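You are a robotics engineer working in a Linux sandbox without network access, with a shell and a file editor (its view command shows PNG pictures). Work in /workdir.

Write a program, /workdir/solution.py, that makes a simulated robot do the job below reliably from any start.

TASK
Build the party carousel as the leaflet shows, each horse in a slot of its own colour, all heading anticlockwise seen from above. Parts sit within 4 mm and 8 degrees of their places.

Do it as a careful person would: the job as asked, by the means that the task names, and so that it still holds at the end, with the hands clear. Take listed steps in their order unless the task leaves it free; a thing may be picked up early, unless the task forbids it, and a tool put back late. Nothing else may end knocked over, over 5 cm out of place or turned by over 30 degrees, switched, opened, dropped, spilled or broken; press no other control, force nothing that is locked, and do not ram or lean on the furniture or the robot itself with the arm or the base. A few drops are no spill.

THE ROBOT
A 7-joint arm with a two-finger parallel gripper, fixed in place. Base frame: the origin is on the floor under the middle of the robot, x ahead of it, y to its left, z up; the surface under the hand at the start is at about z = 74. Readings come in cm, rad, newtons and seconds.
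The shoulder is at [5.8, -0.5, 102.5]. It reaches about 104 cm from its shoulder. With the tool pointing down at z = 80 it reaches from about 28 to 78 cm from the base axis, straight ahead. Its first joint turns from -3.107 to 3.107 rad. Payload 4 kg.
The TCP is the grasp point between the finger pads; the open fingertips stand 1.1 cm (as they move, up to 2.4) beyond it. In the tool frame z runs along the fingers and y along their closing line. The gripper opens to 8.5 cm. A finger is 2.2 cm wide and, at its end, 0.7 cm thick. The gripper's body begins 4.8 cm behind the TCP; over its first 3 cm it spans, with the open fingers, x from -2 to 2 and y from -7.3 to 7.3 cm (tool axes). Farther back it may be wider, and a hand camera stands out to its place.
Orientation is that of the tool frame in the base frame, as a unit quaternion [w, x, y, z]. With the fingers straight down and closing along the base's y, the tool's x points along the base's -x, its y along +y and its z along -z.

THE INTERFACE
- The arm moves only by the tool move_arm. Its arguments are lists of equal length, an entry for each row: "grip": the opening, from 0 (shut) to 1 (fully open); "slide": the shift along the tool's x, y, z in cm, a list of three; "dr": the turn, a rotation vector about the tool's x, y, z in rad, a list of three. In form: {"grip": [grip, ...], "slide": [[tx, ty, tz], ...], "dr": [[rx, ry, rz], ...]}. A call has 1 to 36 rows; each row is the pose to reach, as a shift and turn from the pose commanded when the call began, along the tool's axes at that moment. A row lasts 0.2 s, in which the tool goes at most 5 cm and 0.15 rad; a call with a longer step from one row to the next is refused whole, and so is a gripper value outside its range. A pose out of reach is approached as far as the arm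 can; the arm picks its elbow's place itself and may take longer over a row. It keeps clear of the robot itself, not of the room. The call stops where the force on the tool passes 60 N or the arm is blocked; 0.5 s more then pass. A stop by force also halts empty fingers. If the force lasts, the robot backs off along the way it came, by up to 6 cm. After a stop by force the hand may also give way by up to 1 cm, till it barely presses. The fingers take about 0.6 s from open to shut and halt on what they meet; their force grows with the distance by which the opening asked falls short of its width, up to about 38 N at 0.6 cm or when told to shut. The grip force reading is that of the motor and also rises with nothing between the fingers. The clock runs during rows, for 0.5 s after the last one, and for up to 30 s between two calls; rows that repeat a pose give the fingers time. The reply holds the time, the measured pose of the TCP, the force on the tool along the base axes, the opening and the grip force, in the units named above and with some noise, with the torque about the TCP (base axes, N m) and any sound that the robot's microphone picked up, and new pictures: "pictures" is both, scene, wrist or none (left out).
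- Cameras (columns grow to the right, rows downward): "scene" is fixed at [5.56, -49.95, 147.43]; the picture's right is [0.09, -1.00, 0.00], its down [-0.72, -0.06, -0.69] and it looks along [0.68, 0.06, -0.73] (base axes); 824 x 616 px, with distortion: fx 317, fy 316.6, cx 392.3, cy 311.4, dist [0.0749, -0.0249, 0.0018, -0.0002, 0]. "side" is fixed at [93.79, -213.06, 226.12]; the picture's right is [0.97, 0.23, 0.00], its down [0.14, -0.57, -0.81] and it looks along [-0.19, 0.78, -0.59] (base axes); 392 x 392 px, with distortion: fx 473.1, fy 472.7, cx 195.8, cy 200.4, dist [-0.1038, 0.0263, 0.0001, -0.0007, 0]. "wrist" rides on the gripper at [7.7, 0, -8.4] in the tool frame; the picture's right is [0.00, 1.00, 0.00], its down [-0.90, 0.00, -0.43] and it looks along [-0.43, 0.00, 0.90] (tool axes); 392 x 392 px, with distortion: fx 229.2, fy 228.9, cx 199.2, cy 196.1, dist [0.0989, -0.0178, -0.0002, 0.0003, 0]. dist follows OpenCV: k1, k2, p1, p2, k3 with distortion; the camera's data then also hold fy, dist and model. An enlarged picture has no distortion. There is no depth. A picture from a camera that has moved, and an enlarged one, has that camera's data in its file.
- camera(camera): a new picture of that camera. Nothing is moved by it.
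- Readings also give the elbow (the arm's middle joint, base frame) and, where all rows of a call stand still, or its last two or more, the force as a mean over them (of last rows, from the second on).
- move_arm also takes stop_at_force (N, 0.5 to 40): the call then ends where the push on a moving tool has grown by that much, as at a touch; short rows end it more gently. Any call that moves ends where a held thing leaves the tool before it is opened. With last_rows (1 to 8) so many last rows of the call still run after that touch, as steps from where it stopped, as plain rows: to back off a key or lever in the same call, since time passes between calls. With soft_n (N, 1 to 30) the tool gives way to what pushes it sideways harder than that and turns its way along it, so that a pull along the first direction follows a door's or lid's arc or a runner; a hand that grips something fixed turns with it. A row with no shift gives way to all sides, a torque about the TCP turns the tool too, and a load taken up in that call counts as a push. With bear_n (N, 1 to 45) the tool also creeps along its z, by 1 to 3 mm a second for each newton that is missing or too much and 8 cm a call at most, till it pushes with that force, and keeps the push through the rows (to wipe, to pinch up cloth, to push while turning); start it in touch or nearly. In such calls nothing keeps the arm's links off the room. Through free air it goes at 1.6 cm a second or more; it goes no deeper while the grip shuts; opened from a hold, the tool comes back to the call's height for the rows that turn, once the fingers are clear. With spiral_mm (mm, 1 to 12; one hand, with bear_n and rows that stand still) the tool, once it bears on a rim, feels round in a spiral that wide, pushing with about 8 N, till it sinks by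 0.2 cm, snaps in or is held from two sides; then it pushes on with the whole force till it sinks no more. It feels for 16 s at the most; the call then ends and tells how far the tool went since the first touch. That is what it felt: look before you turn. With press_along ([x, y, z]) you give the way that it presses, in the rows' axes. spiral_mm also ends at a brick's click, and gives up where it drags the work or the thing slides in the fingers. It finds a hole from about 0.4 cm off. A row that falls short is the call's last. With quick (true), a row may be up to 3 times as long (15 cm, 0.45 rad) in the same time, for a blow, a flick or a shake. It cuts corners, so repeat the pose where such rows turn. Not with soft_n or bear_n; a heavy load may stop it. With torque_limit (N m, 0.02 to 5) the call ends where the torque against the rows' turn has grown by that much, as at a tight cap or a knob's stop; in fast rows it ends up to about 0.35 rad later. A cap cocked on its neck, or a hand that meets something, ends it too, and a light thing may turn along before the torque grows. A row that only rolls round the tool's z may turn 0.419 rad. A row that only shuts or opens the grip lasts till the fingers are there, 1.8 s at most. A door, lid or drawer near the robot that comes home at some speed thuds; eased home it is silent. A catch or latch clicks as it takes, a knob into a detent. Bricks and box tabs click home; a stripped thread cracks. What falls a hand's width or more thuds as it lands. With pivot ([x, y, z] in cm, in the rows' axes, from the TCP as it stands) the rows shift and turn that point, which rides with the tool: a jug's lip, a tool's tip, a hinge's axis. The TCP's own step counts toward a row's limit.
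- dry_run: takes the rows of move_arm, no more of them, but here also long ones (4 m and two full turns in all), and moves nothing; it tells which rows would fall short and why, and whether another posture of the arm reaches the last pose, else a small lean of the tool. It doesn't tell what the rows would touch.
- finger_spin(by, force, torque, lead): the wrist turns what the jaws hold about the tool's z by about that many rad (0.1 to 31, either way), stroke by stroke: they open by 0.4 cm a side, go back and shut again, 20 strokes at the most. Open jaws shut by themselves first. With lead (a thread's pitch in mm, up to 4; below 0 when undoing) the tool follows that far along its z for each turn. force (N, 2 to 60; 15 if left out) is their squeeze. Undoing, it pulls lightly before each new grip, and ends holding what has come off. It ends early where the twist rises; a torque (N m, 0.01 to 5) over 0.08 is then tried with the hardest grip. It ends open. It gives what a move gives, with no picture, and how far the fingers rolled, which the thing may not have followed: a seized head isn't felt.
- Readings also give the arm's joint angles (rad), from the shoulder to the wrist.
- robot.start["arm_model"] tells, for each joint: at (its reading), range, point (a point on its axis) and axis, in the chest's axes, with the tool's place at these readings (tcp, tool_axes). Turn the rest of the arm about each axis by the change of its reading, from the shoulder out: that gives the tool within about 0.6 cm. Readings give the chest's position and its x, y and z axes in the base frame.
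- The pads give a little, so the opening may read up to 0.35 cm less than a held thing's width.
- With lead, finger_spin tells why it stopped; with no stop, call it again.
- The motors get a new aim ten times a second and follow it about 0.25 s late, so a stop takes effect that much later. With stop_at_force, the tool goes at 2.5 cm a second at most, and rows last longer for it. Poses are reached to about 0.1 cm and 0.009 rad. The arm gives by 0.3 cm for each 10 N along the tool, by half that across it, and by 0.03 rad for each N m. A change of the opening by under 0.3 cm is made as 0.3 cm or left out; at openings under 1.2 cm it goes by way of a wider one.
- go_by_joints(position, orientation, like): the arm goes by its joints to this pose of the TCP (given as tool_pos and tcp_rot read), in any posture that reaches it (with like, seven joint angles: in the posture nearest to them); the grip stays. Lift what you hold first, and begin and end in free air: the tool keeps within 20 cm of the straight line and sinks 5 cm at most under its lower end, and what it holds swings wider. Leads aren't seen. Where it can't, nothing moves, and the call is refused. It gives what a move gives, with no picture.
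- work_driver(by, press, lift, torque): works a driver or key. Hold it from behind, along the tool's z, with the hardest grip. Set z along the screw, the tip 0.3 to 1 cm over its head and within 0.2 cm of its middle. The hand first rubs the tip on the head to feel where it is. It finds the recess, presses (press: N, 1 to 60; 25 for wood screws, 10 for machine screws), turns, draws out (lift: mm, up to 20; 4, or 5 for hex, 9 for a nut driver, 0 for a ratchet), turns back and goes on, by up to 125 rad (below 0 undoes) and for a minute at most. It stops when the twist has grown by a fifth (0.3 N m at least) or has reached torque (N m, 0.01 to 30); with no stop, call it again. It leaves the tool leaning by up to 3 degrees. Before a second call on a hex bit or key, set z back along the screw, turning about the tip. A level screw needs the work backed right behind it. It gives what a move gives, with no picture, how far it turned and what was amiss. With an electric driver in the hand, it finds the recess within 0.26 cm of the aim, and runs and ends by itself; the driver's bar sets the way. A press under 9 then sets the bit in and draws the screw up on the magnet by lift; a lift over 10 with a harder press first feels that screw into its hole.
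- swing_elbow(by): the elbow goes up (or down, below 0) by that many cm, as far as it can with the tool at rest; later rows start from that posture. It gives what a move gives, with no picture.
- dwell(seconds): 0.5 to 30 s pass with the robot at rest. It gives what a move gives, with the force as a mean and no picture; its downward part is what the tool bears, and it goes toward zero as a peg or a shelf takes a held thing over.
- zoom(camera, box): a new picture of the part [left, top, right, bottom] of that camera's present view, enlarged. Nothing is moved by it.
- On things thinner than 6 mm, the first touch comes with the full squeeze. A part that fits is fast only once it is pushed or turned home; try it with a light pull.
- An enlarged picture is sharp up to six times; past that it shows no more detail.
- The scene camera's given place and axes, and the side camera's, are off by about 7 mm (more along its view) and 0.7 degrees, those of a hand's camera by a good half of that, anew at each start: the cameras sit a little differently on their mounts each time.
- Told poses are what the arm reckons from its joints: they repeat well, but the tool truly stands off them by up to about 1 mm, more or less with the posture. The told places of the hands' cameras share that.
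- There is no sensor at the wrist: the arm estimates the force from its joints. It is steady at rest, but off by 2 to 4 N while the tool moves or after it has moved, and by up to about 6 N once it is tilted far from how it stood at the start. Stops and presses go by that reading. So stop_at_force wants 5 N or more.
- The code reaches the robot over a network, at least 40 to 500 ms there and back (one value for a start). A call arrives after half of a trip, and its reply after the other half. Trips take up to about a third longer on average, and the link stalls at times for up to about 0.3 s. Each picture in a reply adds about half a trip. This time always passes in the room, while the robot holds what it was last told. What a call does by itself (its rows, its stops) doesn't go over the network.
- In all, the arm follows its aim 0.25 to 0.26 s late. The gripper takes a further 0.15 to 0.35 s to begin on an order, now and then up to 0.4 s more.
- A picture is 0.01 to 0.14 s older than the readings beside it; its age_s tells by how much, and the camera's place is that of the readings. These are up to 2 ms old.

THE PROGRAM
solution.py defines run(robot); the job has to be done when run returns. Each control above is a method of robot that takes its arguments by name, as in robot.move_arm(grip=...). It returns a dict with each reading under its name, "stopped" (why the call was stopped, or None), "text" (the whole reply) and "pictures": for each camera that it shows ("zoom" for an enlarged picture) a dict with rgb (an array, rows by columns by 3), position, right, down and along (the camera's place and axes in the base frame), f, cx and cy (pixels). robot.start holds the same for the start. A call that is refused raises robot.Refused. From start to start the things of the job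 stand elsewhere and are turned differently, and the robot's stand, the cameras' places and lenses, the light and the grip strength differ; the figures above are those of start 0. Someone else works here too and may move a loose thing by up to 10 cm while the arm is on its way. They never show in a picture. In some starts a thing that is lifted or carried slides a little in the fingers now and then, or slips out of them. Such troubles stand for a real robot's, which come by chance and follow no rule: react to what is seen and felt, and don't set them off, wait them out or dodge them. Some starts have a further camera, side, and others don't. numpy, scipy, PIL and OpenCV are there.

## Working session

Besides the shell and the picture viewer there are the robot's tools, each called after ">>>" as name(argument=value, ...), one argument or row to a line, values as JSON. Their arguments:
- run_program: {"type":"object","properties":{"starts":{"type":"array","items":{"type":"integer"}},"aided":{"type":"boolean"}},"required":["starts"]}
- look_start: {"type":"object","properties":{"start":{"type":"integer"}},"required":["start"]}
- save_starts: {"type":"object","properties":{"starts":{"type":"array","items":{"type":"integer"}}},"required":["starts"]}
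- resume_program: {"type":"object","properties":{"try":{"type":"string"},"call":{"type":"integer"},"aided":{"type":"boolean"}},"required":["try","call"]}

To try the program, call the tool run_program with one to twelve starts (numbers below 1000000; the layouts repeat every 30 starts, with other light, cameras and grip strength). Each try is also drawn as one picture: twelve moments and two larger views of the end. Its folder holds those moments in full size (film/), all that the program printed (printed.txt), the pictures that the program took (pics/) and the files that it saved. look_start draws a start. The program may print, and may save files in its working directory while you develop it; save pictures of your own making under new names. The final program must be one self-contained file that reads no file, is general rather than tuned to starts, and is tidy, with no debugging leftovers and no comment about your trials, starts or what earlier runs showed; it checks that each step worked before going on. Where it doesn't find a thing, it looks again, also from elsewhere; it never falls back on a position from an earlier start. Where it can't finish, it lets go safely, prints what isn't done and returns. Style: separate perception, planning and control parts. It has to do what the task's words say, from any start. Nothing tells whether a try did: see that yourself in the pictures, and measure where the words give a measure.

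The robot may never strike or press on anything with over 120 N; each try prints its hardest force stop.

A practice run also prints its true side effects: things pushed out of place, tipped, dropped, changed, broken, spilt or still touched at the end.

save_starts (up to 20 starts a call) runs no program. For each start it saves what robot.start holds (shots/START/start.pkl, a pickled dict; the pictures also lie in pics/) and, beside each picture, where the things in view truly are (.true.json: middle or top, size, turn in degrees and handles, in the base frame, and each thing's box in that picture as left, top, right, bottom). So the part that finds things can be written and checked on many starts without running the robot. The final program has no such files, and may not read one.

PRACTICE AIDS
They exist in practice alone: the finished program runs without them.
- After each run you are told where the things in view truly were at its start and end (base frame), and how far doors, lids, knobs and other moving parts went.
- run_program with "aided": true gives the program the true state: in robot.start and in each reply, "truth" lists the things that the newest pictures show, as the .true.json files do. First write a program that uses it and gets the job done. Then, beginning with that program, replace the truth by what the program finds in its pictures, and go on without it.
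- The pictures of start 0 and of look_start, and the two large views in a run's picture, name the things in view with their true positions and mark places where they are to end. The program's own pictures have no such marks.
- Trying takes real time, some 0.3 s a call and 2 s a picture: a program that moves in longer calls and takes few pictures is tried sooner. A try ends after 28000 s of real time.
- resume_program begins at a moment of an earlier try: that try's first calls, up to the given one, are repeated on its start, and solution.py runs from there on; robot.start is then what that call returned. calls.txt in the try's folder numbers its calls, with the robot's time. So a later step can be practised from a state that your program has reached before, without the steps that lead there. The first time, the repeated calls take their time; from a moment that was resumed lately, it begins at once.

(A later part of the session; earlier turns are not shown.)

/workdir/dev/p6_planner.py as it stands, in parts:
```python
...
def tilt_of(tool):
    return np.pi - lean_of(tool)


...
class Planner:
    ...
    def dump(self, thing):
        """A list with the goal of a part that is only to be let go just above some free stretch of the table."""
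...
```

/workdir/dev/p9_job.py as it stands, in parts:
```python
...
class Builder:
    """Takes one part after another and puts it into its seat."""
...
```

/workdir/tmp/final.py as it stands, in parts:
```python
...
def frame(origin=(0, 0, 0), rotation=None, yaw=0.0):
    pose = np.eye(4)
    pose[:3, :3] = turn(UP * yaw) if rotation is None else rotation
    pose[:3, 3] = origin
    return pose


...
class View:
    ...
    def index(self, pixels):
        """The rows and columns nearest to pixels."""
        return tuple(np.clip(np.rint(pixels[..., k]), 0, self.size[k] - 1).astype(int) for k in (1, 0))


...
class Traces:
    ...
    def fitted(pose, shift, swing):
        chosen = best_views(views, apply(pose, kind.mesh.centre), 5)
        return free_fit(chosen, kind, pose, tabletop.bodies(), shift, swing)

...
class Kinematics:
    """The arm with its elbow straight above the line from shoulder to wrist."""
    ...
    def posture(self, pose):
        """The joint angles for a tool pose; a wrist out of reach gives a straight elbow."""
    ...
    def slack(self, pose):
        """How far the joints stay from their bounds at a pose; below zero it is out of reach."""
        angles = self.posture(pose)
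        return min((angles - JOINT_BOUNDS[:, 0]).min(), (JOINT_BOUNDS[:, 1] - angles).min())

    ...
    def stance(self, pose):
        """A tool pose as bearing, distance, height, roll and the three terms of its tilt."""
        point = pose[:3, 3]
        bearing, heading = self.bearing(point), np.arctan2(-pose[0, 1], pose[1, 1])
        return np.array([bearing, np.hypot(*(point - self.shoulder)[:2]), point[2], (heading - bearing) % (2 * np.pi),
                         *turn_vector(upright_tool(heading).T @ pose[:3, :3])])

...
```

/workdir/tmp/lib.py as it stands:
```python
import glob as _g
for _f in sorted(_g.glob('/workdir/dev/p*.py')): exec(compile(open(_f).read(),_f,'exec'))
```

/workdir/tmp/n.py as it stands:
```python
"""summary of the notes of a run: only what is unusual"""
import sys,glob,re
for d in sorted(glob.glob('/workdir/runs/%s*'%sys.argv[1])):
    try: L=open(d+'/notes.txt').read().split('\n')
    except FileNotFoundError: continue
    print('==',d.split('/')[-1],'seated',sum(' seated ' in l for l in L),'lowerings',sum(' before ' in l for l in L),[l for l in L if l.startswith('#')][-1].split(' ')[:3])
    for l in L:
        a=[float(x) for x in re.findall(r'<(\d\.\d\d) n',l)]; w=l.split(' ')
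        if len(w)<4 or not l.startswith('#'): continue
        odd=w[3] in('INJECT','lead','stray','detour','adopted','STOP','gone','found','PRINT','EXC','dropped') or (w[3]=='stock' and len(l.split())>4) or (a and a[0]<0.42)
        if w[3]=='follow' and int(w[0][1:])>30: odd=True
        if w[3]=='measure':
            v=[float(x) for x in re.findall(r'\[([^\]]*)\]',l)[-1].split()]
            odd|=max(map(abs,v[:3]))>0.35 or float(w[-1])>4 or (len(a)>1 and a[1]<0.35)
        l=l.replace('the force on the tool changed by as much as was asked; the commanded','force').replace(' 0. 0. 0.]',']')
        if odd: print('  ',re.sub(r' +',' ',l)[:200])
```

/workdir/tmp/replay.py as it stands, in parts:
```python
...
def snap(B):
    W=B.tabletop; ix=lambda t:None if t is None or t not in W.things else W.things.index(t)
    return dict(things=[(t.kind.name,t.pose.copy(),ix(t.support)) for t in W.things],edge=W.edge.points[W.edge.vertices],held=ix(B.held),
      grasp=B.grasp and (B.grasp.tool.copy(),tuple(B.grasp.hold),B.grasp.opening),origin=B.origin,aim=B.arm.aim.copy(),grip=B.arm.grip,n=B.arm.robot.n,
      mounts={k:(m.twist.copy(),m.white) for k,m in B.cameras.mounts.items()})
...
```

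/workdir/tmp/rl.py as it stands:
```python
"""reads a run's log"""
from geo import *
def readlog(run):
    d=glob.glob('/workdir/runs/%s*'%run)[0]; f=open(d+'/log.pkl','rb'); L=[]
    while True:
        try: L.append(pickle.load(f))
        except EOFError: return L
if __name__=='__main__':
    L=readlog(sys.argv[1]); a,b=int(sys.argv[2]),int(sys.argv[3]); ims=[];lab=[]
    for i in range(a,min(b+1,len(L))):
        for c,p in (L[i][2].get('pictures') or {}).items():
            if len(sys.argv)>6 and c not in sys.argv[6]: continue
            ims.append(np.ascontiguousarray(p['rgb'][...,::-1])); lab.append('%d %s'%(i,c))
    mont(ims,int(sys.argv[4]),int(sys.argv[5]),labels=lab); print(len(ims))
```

```bash
cd /workdir; python3 tmp/n.py 022_start107 | cut -c1-190; python3 tmp/n.py 022_start110 | cut -c1-190
```

```text
== 022_start107 seated 5 lowerings 6 ['#628', 't2068', 'c863']
   #56 t158 c42 INJECT 4 22
   #56 t158 c42 dropped pink horse [42.34 0.09 82.51][ 0.2 -0.3 -114. ] 0.00
   #56 t158 c42 PRINT Setback: the pink horse slipped out of the fingers.
   #66 t178 c56 lead pink horse 0.14 [42.23 -6.24 80.28][-94.2 -90.3 -48.5]
   #76 t209 c69 lead pink horse 0.21 [ 33.82 -10.34 88.37][ 32.7 -54.9 94.2]
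   #86 t239 c88 lead pink horse 0.18 [42.12 -6.56 80.61][-96.8 91.4 48.5]
   #96 t277 c97 lead pink horse 0.06 [ 36.81 -18.31 75.81][ -0.4 -0.4 121.3]
   #106 t305 c108 lead pink horse 0.07 [ 36.79 -18.34 75.83][ -0.3 -0.4 -58.7]
   #116 t334 c122 lead pink horse 0.07 [ 36.8 -18.32 75.84][ -0.5 -0.3 121.3]
   #126 t367 c132 lead pink horse 0.06 [ 36.81 -18.31 75.81][ -0.5 -0.4 121.2]
   #136 t397 c145 lead pink horse 0.04 [ 36.79 -18.33 75.83][ -0.3 -0.3 -58.7]
   #146 t427 c156 lead pink horse 0.07 [ 36.79 -18.33 75.83][ -0.1 -0.3 -58.7]
   #146 t427 c156 found pink horse [40.71 12.12 74.99][ 0. 0. -84.7]
   #274 t838 c317 lead pink horse 0.54 [41.67 1.69 75.59][ 45.9 49.2 -76.8]
   #284 t875 c335 stray pink horse 0.54 [41.74 1.74 75.54][ 46.1 49. -77. ]
   #284 t875 c335 found pink horse [42.91 -7.12 75.81][ -0.1 0.1 -178.5] [41.74 1.74 75.54][ 46.1 49. -77. ]
   #287 t904 c342 detour pink horse True None 0.60 0.00
   #296 t929 c343 PRINT Setback: the pink horse first had to be put where it can be taken.
   #306 t948 c357 lead pink horse 0.65 [64.99 -9.15 73.99][ -0.5 0.3 -90.5]
   #316 t979 c371 stray pink horse 0.70 [65.02 -9.12 73.99][ -0.3 0.2 -90.6]
   #316 t979 c371 found pink horse [42.91 -7.12 75.81][ -0.1 0.1 -178.5] [65.02 -9.13 74. ][ -0.3 0.2 -90.6]
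   #326 t1016 c372 INJECT 6 23
   #326 t1016 c372 dropped pink horse [ 56.99 -15.7 82.62][ -0.2 0.3 -54.4] 0.00
   #326 t1016 c372 PRINT Setback: the pink horse slipped out of the fingers.
   #336 t1035 c388 lead pink horse 0.80 [ 61.35 -12.48 74.31][ 70.7 -45.5 -63.8]
   #346 t1070 c404 stray pink horse 0.80 [ 61.34 -12.5 74.3 ][ 70.4 -45.4 -63.9]
   #346 t1070 c404 found pink horse [42.91 -7.12 75.81][ -0.1 0.1 -178.5] [ 61.3 -12.52 74.36][ 70.4 -45.4 -63.9]
   #349 t1107 c432 detour pink horse True None 5.80 0.11
   #358 t1134 c433 PRINT Setback: the pink horse first had to be put where it can be taken.
   #366 t1151 c444 lead pink horse 0.75 [41.28 43.6 74.35][90. -0.6 -0.4]
   #374 t1179 c453 stray pink horse 0.60 [41.28 43.63 74.32][89.9 -0.2 -0.4]
   #374 t1179 c453 found pink horse [42.91 -7.12 75.81][ -0.1 0.1 -178.5] [41.28 43.64 74.31][89.9 -0.2 -0.4]
   #381 t1216 c471 detour pink horse False None 0.74 0.27
   #387 t1230 c471 PRINT Setback: the fingers did not close properly on the pink horse.
   #396 t1266 c491 detour pink horse False None 0.74 0.09
   #413 t1298 c491 PRINT Setback: the pink horse first had to be put where it can be taken.
   #449 t1374 c494 INJECT 20 36
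   #449 t1374 c494 dropped blue horse [50.54 -3.33 82.47][ 0. -0.1 133.2] 0.00
   #449 t1374 c494 PRINT Setback: the blue horse slipped out of the fingers.
   #459 t1392 c510 lead blue horse 0.72 [48.08 -0.35 76.34][-71.6 -82.2 82.2]
   #469 t1428 c527 stray blue horse 0.69 [48.08 -0.34 76.32][-71.4 -82.3 82.1]
   #469 t1428 c527 found blue horse [ 36.53 -10.97 75.79][ -0.1 0.2 -118.7] [48.08 -0.34 76.32][-71.4 -82.3 82.1]
   #472 t1465 c555 detour blue horse True None 1.40 0.00
   #481 t1490 c555 PRINT Setback: the blue horse first had to be put where it can be taken.
   #491 t1509 c570 lead blue horse 0.83 [69.62 -8.95 74.25][-69. -69.2 69. ]
   #501 t1544 c583 stray blue horse 0.77 [69.62 -8.96 74.25][-69.1 -69. 69.1]
   #501 t1544 c583 found blue horse [ 36.53 -10.97 75.79][ -0.1 0.2 -118.7] [69.58 -8.98 74.3 ][-69.1 -69. 69.1]
   #507 t1588 c604 detour blue horse False None 0.74 0.14
   #513 t1601 c604 PRINT Setback: the fingers did not close properly on the blue horse.
   #516 t1623 c626 gone blue horse <0.21 n87 [-0.19 -0.27 -0.06 -0.51 -0.59 0.14]> 0.64
   #516 t1623 c626 PRINT Setback: the blue horse was not where it had been.
   #526 t1644 c642 lead blue horse 0.84 [69.62 -8.95 74.25][-69.1 -69.1 69.1]
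   #536 t1680 c655 stray blue horse 0.78 [69.63 -8.96 74.25][-69.1 -69. 69.1]
   #536 t1680 c655 found blue horse [ 36.53 -10.97 75.79][ -0.1 0.2 -118.7] [69.59 -8.98 74.3 ][-69.1 -69. 69.1]
   #542 t1726 c678 detour blue horse False None 0.74 0.15
   #548 t1739 c678 PRINT Setback: the fingers did not close properly on the blue horse.
   #551 t1761 c699 gone blue horse <0.19 n82 [-0.15 -0.3 -0.06 -0.03 -0.69 0. ]> 0.63
   #551 t1761 c699 PRINT Setback: the blue horse was not where it had been.
   #561 t1782 c714 lead blue horse 0.83 [69.63 -8.95 74.25][-69.1 -69.1 69.1]
   #571 t1816 c726 stray blue horse 0.77 [69.63 -8.95 74.24][-69.1 -69. 69.2]
   #571 t1816 c726 found blue horse [ 36.53 -10.97 75.79][ -0.1 0.2 -118.7] [69.58 -8.97 74.3 ][-69.1 -69. 69.2]
   #577 t1859 c747 detour blue horse False None 0.74 0.16
   #583 t1872 c747 PRINT Setback: the fingers did not close properly on the blue horse.
   #586 t1892 c766 gone blue horse <0.17 n85 [-0.11 -0.26 -0.05 -0.96 -0.34 0.06]> 0.63
   #586 t1892 c766 PRINT Setback: the blue horse was not where it had been.
   #596 t1913 c778 lead blue horse 0.83 [69.63 -8.94 74.24][-69. -69.1 69.1]
   #606 t1945 c786 stray blue horse 0.76 [69.63 -8.97 74.26][-69.2 -69. 69.1]
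   #606 t1945 c786 found blue horse [ 36.53 -10.97 75.79][ -0.1 0.2 -118.7] [69.59 -8.98 74.31][-69.2 -69. 69.1]
   #612 t1980 c803 detour blue horse False None 0.74 0.14
   #618 t1992 c803 PRINT Setback: the fingers did not close properly on the blue horse.
   #621 t2013 c823 detour blue horse False None 0.74 0.24
   #627 t2027 c823 PRINT Setback: the fingers did not close properly on the blue horse.
   #627 t2027 c843 PRINT Setback: no clear way for the hand.
   #627 t2027 c863 PRINT Setback: no clear way for the hand.
   #627 t2027 c863 PRINT Giving up: too many setbacks in one step.
   #628 t2068 c863 PRINT Not done: blue horse on the base, green horse on the base.
== 022_start110 seated 8 lowerings 8 ['#300', 't684', 'c127']
   #50 t124 c19 INJECT 9 22
   #50 t124 c19 dropped pink horse [45.43 23.93 82.54][ 0.1 0.1 -151.8] 0.00
   #50 t124 c19 PRINT Setback: the pink horse slipped out of the fingers.
   #60 t141 c35 lead pink horse 0.77 [47.22 28.06 74.41][ 24.8 -97.7 141.3]
   #70 t175 c49 stray pink horse 0.77 [47.22 28.06 74.42][ 24.9 -97.7 141.3]
   #70 t175 c49 found pink horse [44.58 41.22 74.99][ 0. 0. -89.2] [47.19 28.07 74.48][ 24.9 -97.7 141.3]
   #74 t202 c51 detour pink horse False rack 0.74 0.32
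   #93 t235 c52 PRINT Setback: the pink horse first had to be put where it can be taken.
   #126 t296 c54 INJECT 4 25
   #126 t296 c54 dropped blue horse [39.19 46.5 88.48][ -0.2 -0.2 -92.1] 0.00
   #126 t296 c54 PRINT Setback: the blue horse slipped out of the fingers.
   #136 t312 c64 lead blue horse 0.69 [38. 50.04 75.02][ 5.5 5.8 -89.6]
   #146 t339 c77 stray blue horse 0.80 [38.02 50.02 75.02][ 5.5 5.4 -89.6]
   #146 t339 c77 found blue horse [44.52 49.98 74.94][ 0. 0. -89.3] [38.02 50.02 75.02][ 5.5 5.4 -89.6]
   #245 t536 c84 INJECT 12 33
   #245 t536 c84 dropped green horse [46.4 30.21 85.48][ 0.2 0.1 -161.5] 0.00
   #245 t536 c84 PRINT Setback: the green horse slipped out of the fingers.
   #255 t553 c102 lead green horse 0.87 [53.49 28.63 74.35][ -28.2 111.7 -111.5]
   #265 t591 c120 stray green horse 0.81 [53.5 28.63 74.32][ -28.1 111.7 -111.3]
   #265 t591 c120 found green horse [38.81 9.38 75.68][ 0.9 -0.3 -60. ] [53.5 28.61 74.34][ -28.1 111.7 -111.3]
   #268 t615 c121 detour green horse False rack 0.74 0.04
   #271 t620 c121 PRINT Setback: the green horse has moved.
   #277 t633 c124 detour green horse False rack 0.74 0.11
   #299 t670 c125 PRINT Setback: the green horse first had to be put where it can be taken.
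   #299 t670 c125 PRINT Setback: no clear way for the hand.
   #299 t670 c126 PRINT Setback: no clear way for the hand.
   #299 t670 c126 PRINT Setback: no clear way for the hand.
   #299 t670 c126 PRINT Setback: no clear way for the hand.
   #299 t670 c126 PRINT Setback: no clear way for the hand.
   #299 t670 c126 PRINT Setback: no clear way for the hand.
   #299 t670 c127 PRINT Setback: no clear way for the hand.
   #299 t670 c127 PRINT Setback: no clear way for the hand.
   #299 t670 c127 PRINT Setback: no clear way for the hand.
   #299 t670 c127 PRINT Giving up: too many setbacks in one step.
   #300 t684 c127 PRINT Not done: green horse on the base.
```

```bash
cd /workdir; python3 tmp/n.py 022_start111 | cut -c1-170 | awk '!/found|lead/' | head -32; python3 tmp/n.py 022_start112 | cut -c1-170| awk '!/found|lead/'; grep -E "grip|last|inspect" runs/022_start107/notes.txt | sed -n '/#38[0-9]/,$p' | cut -c1-200 | head -30
```

```text
== 022_start111 seated 5 lowerings 6 ['#454', 't1313', 'c657']
   #28 t82 c20 measure column <0.12 n333 [ 0. 0.05 -0.04 0.2 0.18 0.16]> <0.68 n461 [ 0.04 0.03 0.01 0. 0. -0.01]> [-0.05 0.1 -1.05] 0.32
   #28 t82 c20 PRINT Setback: the column could not be made out in the hand.
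   #31 t90 c21 measure column <0.46 n431 [-0.2 -0.01 -0.07 0.59 -2.4 -0.09]> [-0.58 0.15 -2.02] 2.26
   #42 t100 c22 STOP stopped in row 7: force pos [-0.1 0.8 2.1]
   #54 t118 c22 STOP stopped in row 8: the held thing left the tool; the commanded pose is now the measured one [1. 1. 0.6]
   #54 t118 c22 dropped column [71.59 -6.06 82.98][-0.2 -0.1 6.9] 0.00
   #54 t118 c22 PRINT Setback: the column slipped out of the fingers.
   #74 t160 c42 stray column 0.66 [ 73.15 -11.04 74. ][0. 0. 0.4]
   #107 t222 c44 INJECT 6 22
   #107 t222 c44 dropped pink horse [34.33 32.94 82.52][ 0.2 0. -86.2] 0.00
   #107 t222 c44 PRINT Setback: the pink horse slipped out of the fingers.
   #127 t271 c76 stray pink horse 0.53 [32.32 33.83 74.97][ -0.2 0.5 -71.3]
   #138 t304 c77 measure pink horse <0.84 n389 [-0.01 0.01 -0.02 -0.01 0.04 0.12]> <0.70 n373 [-0.02 0.05 -0. 0. 0. 0. ]> [ 0. 0.03 -0.5 ] 0.13
   #147 t314 c77 STOP stopped in row 12: force po [1.2 0.2 1.8]
   #233 t446 c82 INJECT 13 36
   #233 t446 c82 dropped blue horse [34.25 42.14 82.48][ 0.1 -0.2 -138.8] 0.00
   #233 t446 c82 PRINT Setback: the blue horse slipped out of the fingers.
   #253 t495 c116 stray blue horse 0.68 [30.59 43.19 75.26][ -11.4 121.4 -122.3]
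   #253 t495 c137 PRINT Setback: no blue horse can be taken.
   #273 t575 c172 stray blue horse 0.69 [30.59 43.2 75.26][ -11.2 121.5 -122.1]
   #273 t575 c190 PRINT Setback: no blue horse can be taken.
   #293 t654 c225 stray blue horse 0.69 [30.59 43.2 75.27][ -11.5 121.6 -122.3]
   #293 t654 c245 PRINT Setback: no blue horse can be taken.
   #313 t734 c282 stray blue horse 0.69 [30.59 43.19 75.26][ -10.8 121.3 -121.9]
   #313 t734 c301 PRINT Setback: no blue horse can be taken.
   #333 t814 c339 stray blue horse 0.69 [30.58 43.19 75.25][ -10.8 121.1 -122.1]
   #333 t814 c356 PRINT Setback: no blue horse can be taken.
   #353 t893 c393 stray blue horse 0.67 [30.6 43.2 75.29][ -11.3 121.6 -122.2]
   #353 t893 c412 PRINT Setback: no blue horse can be taken.
   #373 t970 c445 stray blue horse 0.68 [30.59 43.2 75.27][ -10.7 121.2 -122. ]
   #373 t970 c464 PRINT Setback: no blue horse can be taken.
== 022_start112 seated 4 lowerings 8 ['#339', 't962', 'c457']
   #27 t81 c18 STOP stopped in row 5: the held thing left the tool; the commanded pose is now the measured one [-0.1 0. -0.3]
   #27 t81 c18 dropped column [63.64 34.92 82.9 ][-0.2 0. 32.3] 0.00
   #27 t81 c18 PRINT Setback: the column slipped out of the fingers.
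   #47 t132 c50 stray column 0.82 [64.21 34.64 75.84][70.2 62.6 50. ]
   #50 t157 c58 detour column False None 3.60 0.01
   #67 t185 c58 inspect column <0.09 n218 [-0.23 0. 0.02 -1.57 1.87 0.39]>
   #67 t185 c58 PRINT Setback: the column does not sit properly.
   #87 t236 c91 stray column 0.80 [24.72 65.8 75.74][ 99.2 7.7 -75.7]
   #148 t360 c95 STOP stopped in row 6: force pos [-0.7 -0.4 0.2]
   #157 t369 c96 STOP stopped in row 6: force pos [-0.2 0. -0.4]
   #198 t433 c98 STOP stopped in row 24: the held thing left the tool; the commanded pose is now the measured on [-0.3 0.9 -0.3]
   #198 t433 c98 dropped pink horse [60.09 13.17 93.9 ][ 0.2 0.3 44.8] 0.00
   #198 t433 c98 PRINT Setback: the pink horse slipped out of the fingers.
   #218 t483 c135 stray pink horse 0.56 [63.32 13.95 76.33][97.9 32.3 19.5]
   #225 t528 c162 detour pink horse False None 0.74 0.21
   #231 t541 c162 PRINT Setback: the fingers did not close properly on the pink horse.
   #239 t584 c187 detour pink horse False None 0.74 0.32
   #245 t596 c187 PRINT Setback: the fingers did not close properly on the pink horse.
   #252 t634 c213 detour pink horse False None 0.74 0.40
   #273 t669 c214 PRINT Setback: the pink horse first had to be put where it can be taken.
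   #280 t700 c239 detour pink horse False None 0.74 0.12
   #286 t712 c239 PRINT Setback: the fingers did not close properly on the pink horse.
   #290 t746 c264 detour pink horse False None 0.74 0.12
   #296 t758 c264 PRINT Setback: the fingers did not close properly on the pink horse.
   #299 t792 c289 inspect pink horse <0.12 n270 [-0.36 -0.09 -0.04 4.52 -5.37 1.39]>
   #300 t792 c290 PRINT Setback: the pink horse was not where it had been.
   #320 t845 c317 stray pink horse 0.56 [10.02 57.41 74.37][ 41.6 102.4 100.1]
   #326 t881 c340 detour pink horse False None 0.74 0.10
   #329 t885 c340 PRINT Setback: the pink horse has moved.
   #332 t910 c365 detour pink horse False None 0.74 0.16
   #334 t912 c365 last pink horse <0.40 n263 [-0.14 -0.05 -0.15 1.37 -4.69 1.23]>
   #338 t921 c365 PRINT Setback: the fingers did not close properly on the pink horse.
   #338 t921 c396 PRINT Setback: no clear way for the hand.
   #338 t921 c428 PRINT Setback: no clear way for the hand.
   #338 t921 c457 PRINT Setback: no clear way for the hand.
   #338 t921 c457 PRINT Giving up: too many setbacks in one step.
   #339 t962 c457 PRINT Not done: pink horse on the base, blue horse on the base, green horse on the base.
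#380 t1216 c471 inspect pink horse <0.96 n264 [-0.02  0.05 -0.19 -1.99  2.33 -0.14]>
#383 t1220 c471 last pink horse <0.94 n262 [-0.01  0.06 -0.32  0.74 -0.57  0.19]>
#385 t1226 c471 grip pink horse 0.00 [41.08 43.56 74.33][83.3  2.2 -1.9] [41.21 33.99 76.95][-118.  -117.3  -13.6]
#390 t1235 c472 inspect pink horse <0.84 n241 [-0.04  0.01 -0.19  3.41 -3.39 -1.66]>
#395 t1266 c490 inspect pink horse <0.83 n183 [-0.03 -0.13 -0.03  0.9   1.19 -0.14]>
#398 t1269 c491 last pink horse <0.81 n156 [ 0.01 -0.06 -0.03  0.47  0.16  0.03]>
#400 t1275 c491 grip pink horse 0.81 [41.18 43.53 74.31][88.1 -0.7 -1.9] [40.94 34.34 76.67][-122.8  126.6    6.8]
#413 t1298 c491 inspect pink horse <0.85 n190 [ 0.03 -0.1   0.    0.1   0.15 -0.18]>
#415 t1304 c492 inspect pink horse <0.76 n165 [ 0.04  0.03 -0.    0.18 -0.28  0.59]>
#418 t1307 c492 last pink horse <0.85 n185 [ 0.01  0.01  0.    0.05 -0.16 -0.15]>
#420 t1313 c492 grip pink horse 0.81 [65.08 -9.06 74.01][ 0.3 -0.3  0.3] [65.02 -9.12 84.33][-127.3  126.7    0. ]
#441 t1354 c493 inspect blue horse <0.68 n178 [-0.09  0.03 -0.    0.1  -0.23  0.26]>
#444 t1358 c493 last blue horse <0.80 n190 [-0.04  0.01 -0.   -0.04 -0.02 -0.  ]>
#446 t1363 c493 grip blue horse 0.81 [39.74 21.12 74.99][  0.2  -0.2 -84.4] [39.67 21.11 85.44][ -8.4 172.1   0.6]
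#471 t1465 c553 inspect blue horse <0.82 n186 [ 0.    0.03  0.01  0.46 -0.39  0.02]>
#474 t1469 c555 last blue horse <0.85 n159 [-0.   -0.    0.01 -0.22 -0.27 -0.05]>
#476 t1475 c555 grip blue horse 1.45 [48.08 -0.32 76.39][-71.8 -82.8  81.6] [47.3  -0.52 78.55][178.3  22.9   0.4]
#503 t1577 c595 inspect blue horse <0.93 n260 [ 0.02  0.06 -0.07 -0.83  2.46  0.18]>
#506 t1588 c604 inspect blue horse <0.94 n264 [ 0.02 -0.02 -0.12 -1.63  4.61  0.03]>
#509 t1591 c604 last blue horse <0.88 n268 [ 0.08 -0.01 -0.23 -1.86  2.5   0.08]>
#511 t1597 c604 grip blue horse 0.00 [69.47 -8.92 74.35][-65.  -60.   76.6] [60.33 -8.74 77.53][175.7   0.8   8. ]
#515 t1623 c625 inspect blue horse <0.83 n265 [ 0.12  0.03 -0.2  -2.62  3.21 -0.17]>
#538 t1714 c669 inspect blue horse <0.91 n260 [ 0.02  0.04 -0.07 -0.73  1.52  0.15]>
#541 t1726 c677 inspect blue horse <0.95 n271 [ 0.03  0.01 -0.07 -1.25  4.69  0.13]>
#544 t1729 c678 last blue horse <0.91 n266 [ 0.08 -0.01 -0.18 -2.95  2.71  0.06]>
#546 t1735 c678 grip blue horse 0.00 [69.5  -8.92 74.35][-65.9 -60.1  76.9] [60.32 -8.72 77.44][175.    0.9   9. ]
#550 t1761 c699 inspect blue horse <0.84 n266 [ 0.06  0.03 -0.21 -2.31  2.81 -0.15]>
#573 t1849 c739 inspect blue horse <0.91 n260 [ 0.04  0.04 -0.06 -0.49  1.24  0.19]>
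#576 t1859 c747 inspect blue horse <0.97 n264 [ 0.   -0.01 -0.1  -1.86  4.36  0.09]>
#579 t1862 c747 last blue horse <0.90 n269 [ 0.1   0.01 -0.2  -2.12  2.62 -0.08]>
```

```bash
cd /workdir/tmp; python3 rl.py 022_start107 57 66 5 300 wrist,zoom,scene; cp a.png b.png; python3 rl.py 022_start107 502 515 4 380 wrist,zoom
```

```text
6
4
```

View /workdir/tmp/b.png

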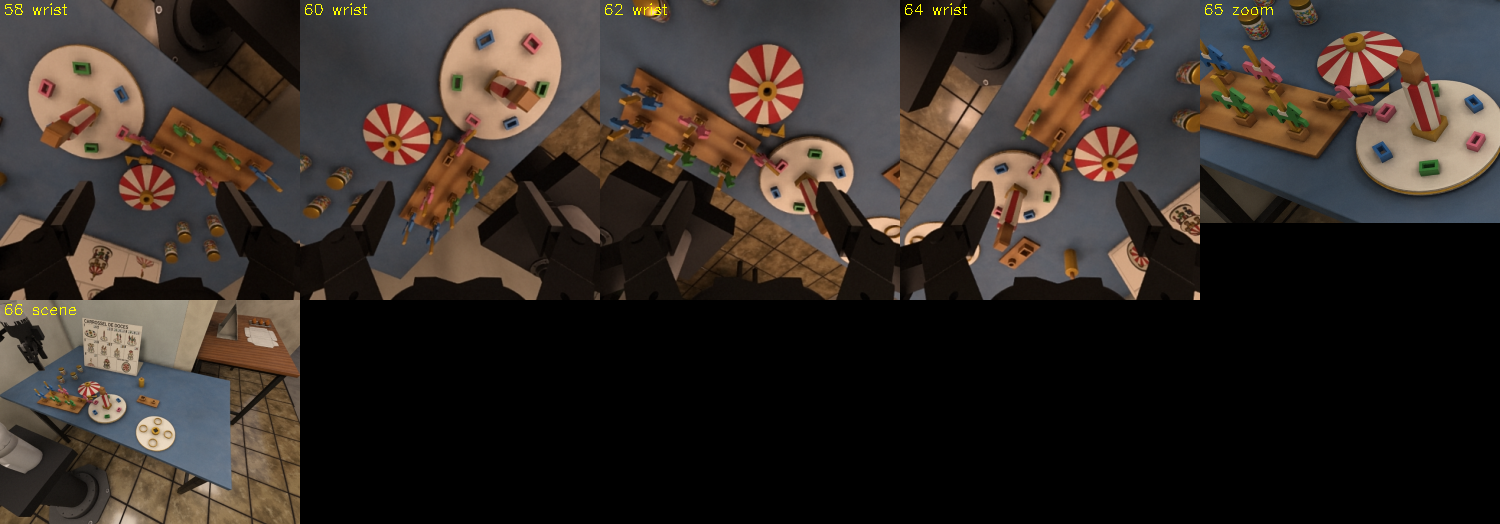

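View /workdir/tmp/a.png

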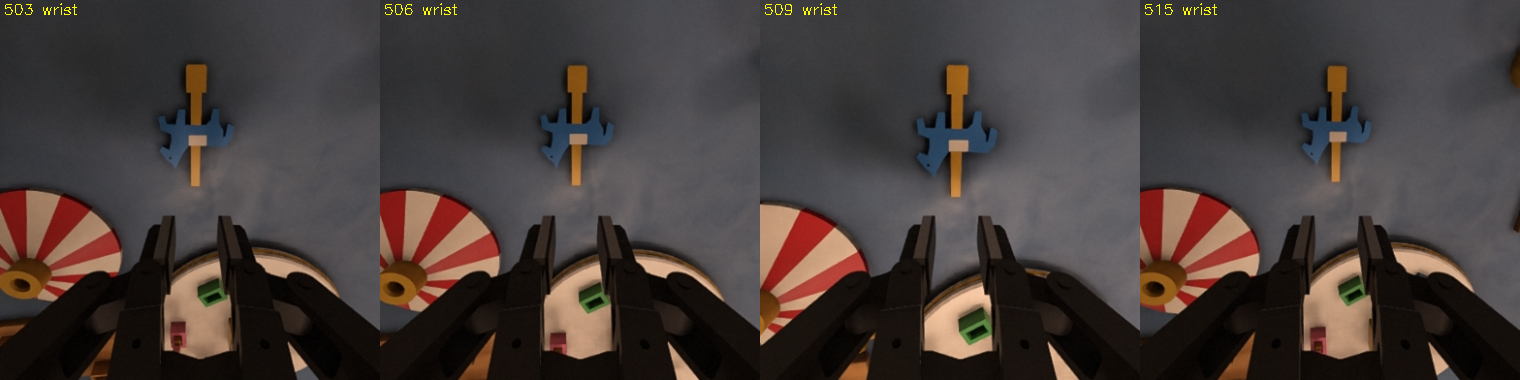

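```bash
cd /workdir; cat >> tmp/harness.py <<'EOF'
def dump_state(B,tag):
    from replay import snap
    S=snap(B); S['handled']=[t.handled for t in B.tabletop.things]; S['fitted']={k:(B.tabletop.things.index(t) if t in B.tabletop.things else None) for k,t in B.fitted.items()}
    pickle.dump(S,open('state_%d_%s.pkl'%(S['n'],tag),'wb'))
_advance=Builder.advance
def advance(B):
    try: return _advance(B)
    except Setback: dump_state(B,'setback'); raise
Builder.advance=advance
EOF
cd tmp; cat > r1.py <<'EOF'
from replay import *
np.set_printoptions(precision=2,suppress=True,linewidth=200)
for run,n in (('022_start110',299),('022_start107',627),('022_start112',338)):
    L=readlog(run); r=[l[2] for l in L[:n+1] if 'tool_pos' in l[2]][-1]; K=Kinematics(L[0][2])
    P=frame(r['tool_pos'],Rotation.from_quat(np.roll(r['tcp_rot'],-1)).as_matrix())
    print(run,P[:3,3],'tilt %.2f'%tilt_of(P),'post',K.posture(P),'true',np.array(r['joint angles']),'slack %.2f'%K.slack(P),'stance',K.stance(P))
EOF
python3 r1.py; python3 rl.py 022_start110 285 299 4 380 wrist,zoom; cp a.png b.png;  python3 rl.py 022_start111 244 253 3 400 wrist,zoom
```

```text
022_start110 [35.26 40.91 84.87] tilt 1.44 post [1.61 1.14 0.   1.93 1.54 1.45 0.07] true [1.67 1.14 0.09 1.93 1.51 1.37 0.08] slack 0.49 stance [ 0.95 50.28 84.87  5.35  0.   -1.44 -0.  ]
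022_start107 [58.78 -7.14 84.61] tilt 0.27 post [-0.03  0.62  0.    1.73  0.31  0.61 -0.18] true [ 0.21  0.64  0.38  1.74 -0.1   0.58  0.17] slack 0.41 stance [-0.13 53.26 84.61  3.28 -0.19  0.19 -0.02]
022_start112 [13.73 64.47 86.17] tilt 0.23 post [1.56 1.01 0.   0.83 0.23 1.35 2.33] true [1.56 1.01 0.01 0.83 0.22 1.35 2.33] slack 0.52 stance [ 1.45 64.93 86.17  5.62  0.19 -0.12 -0.01]
6
5
```

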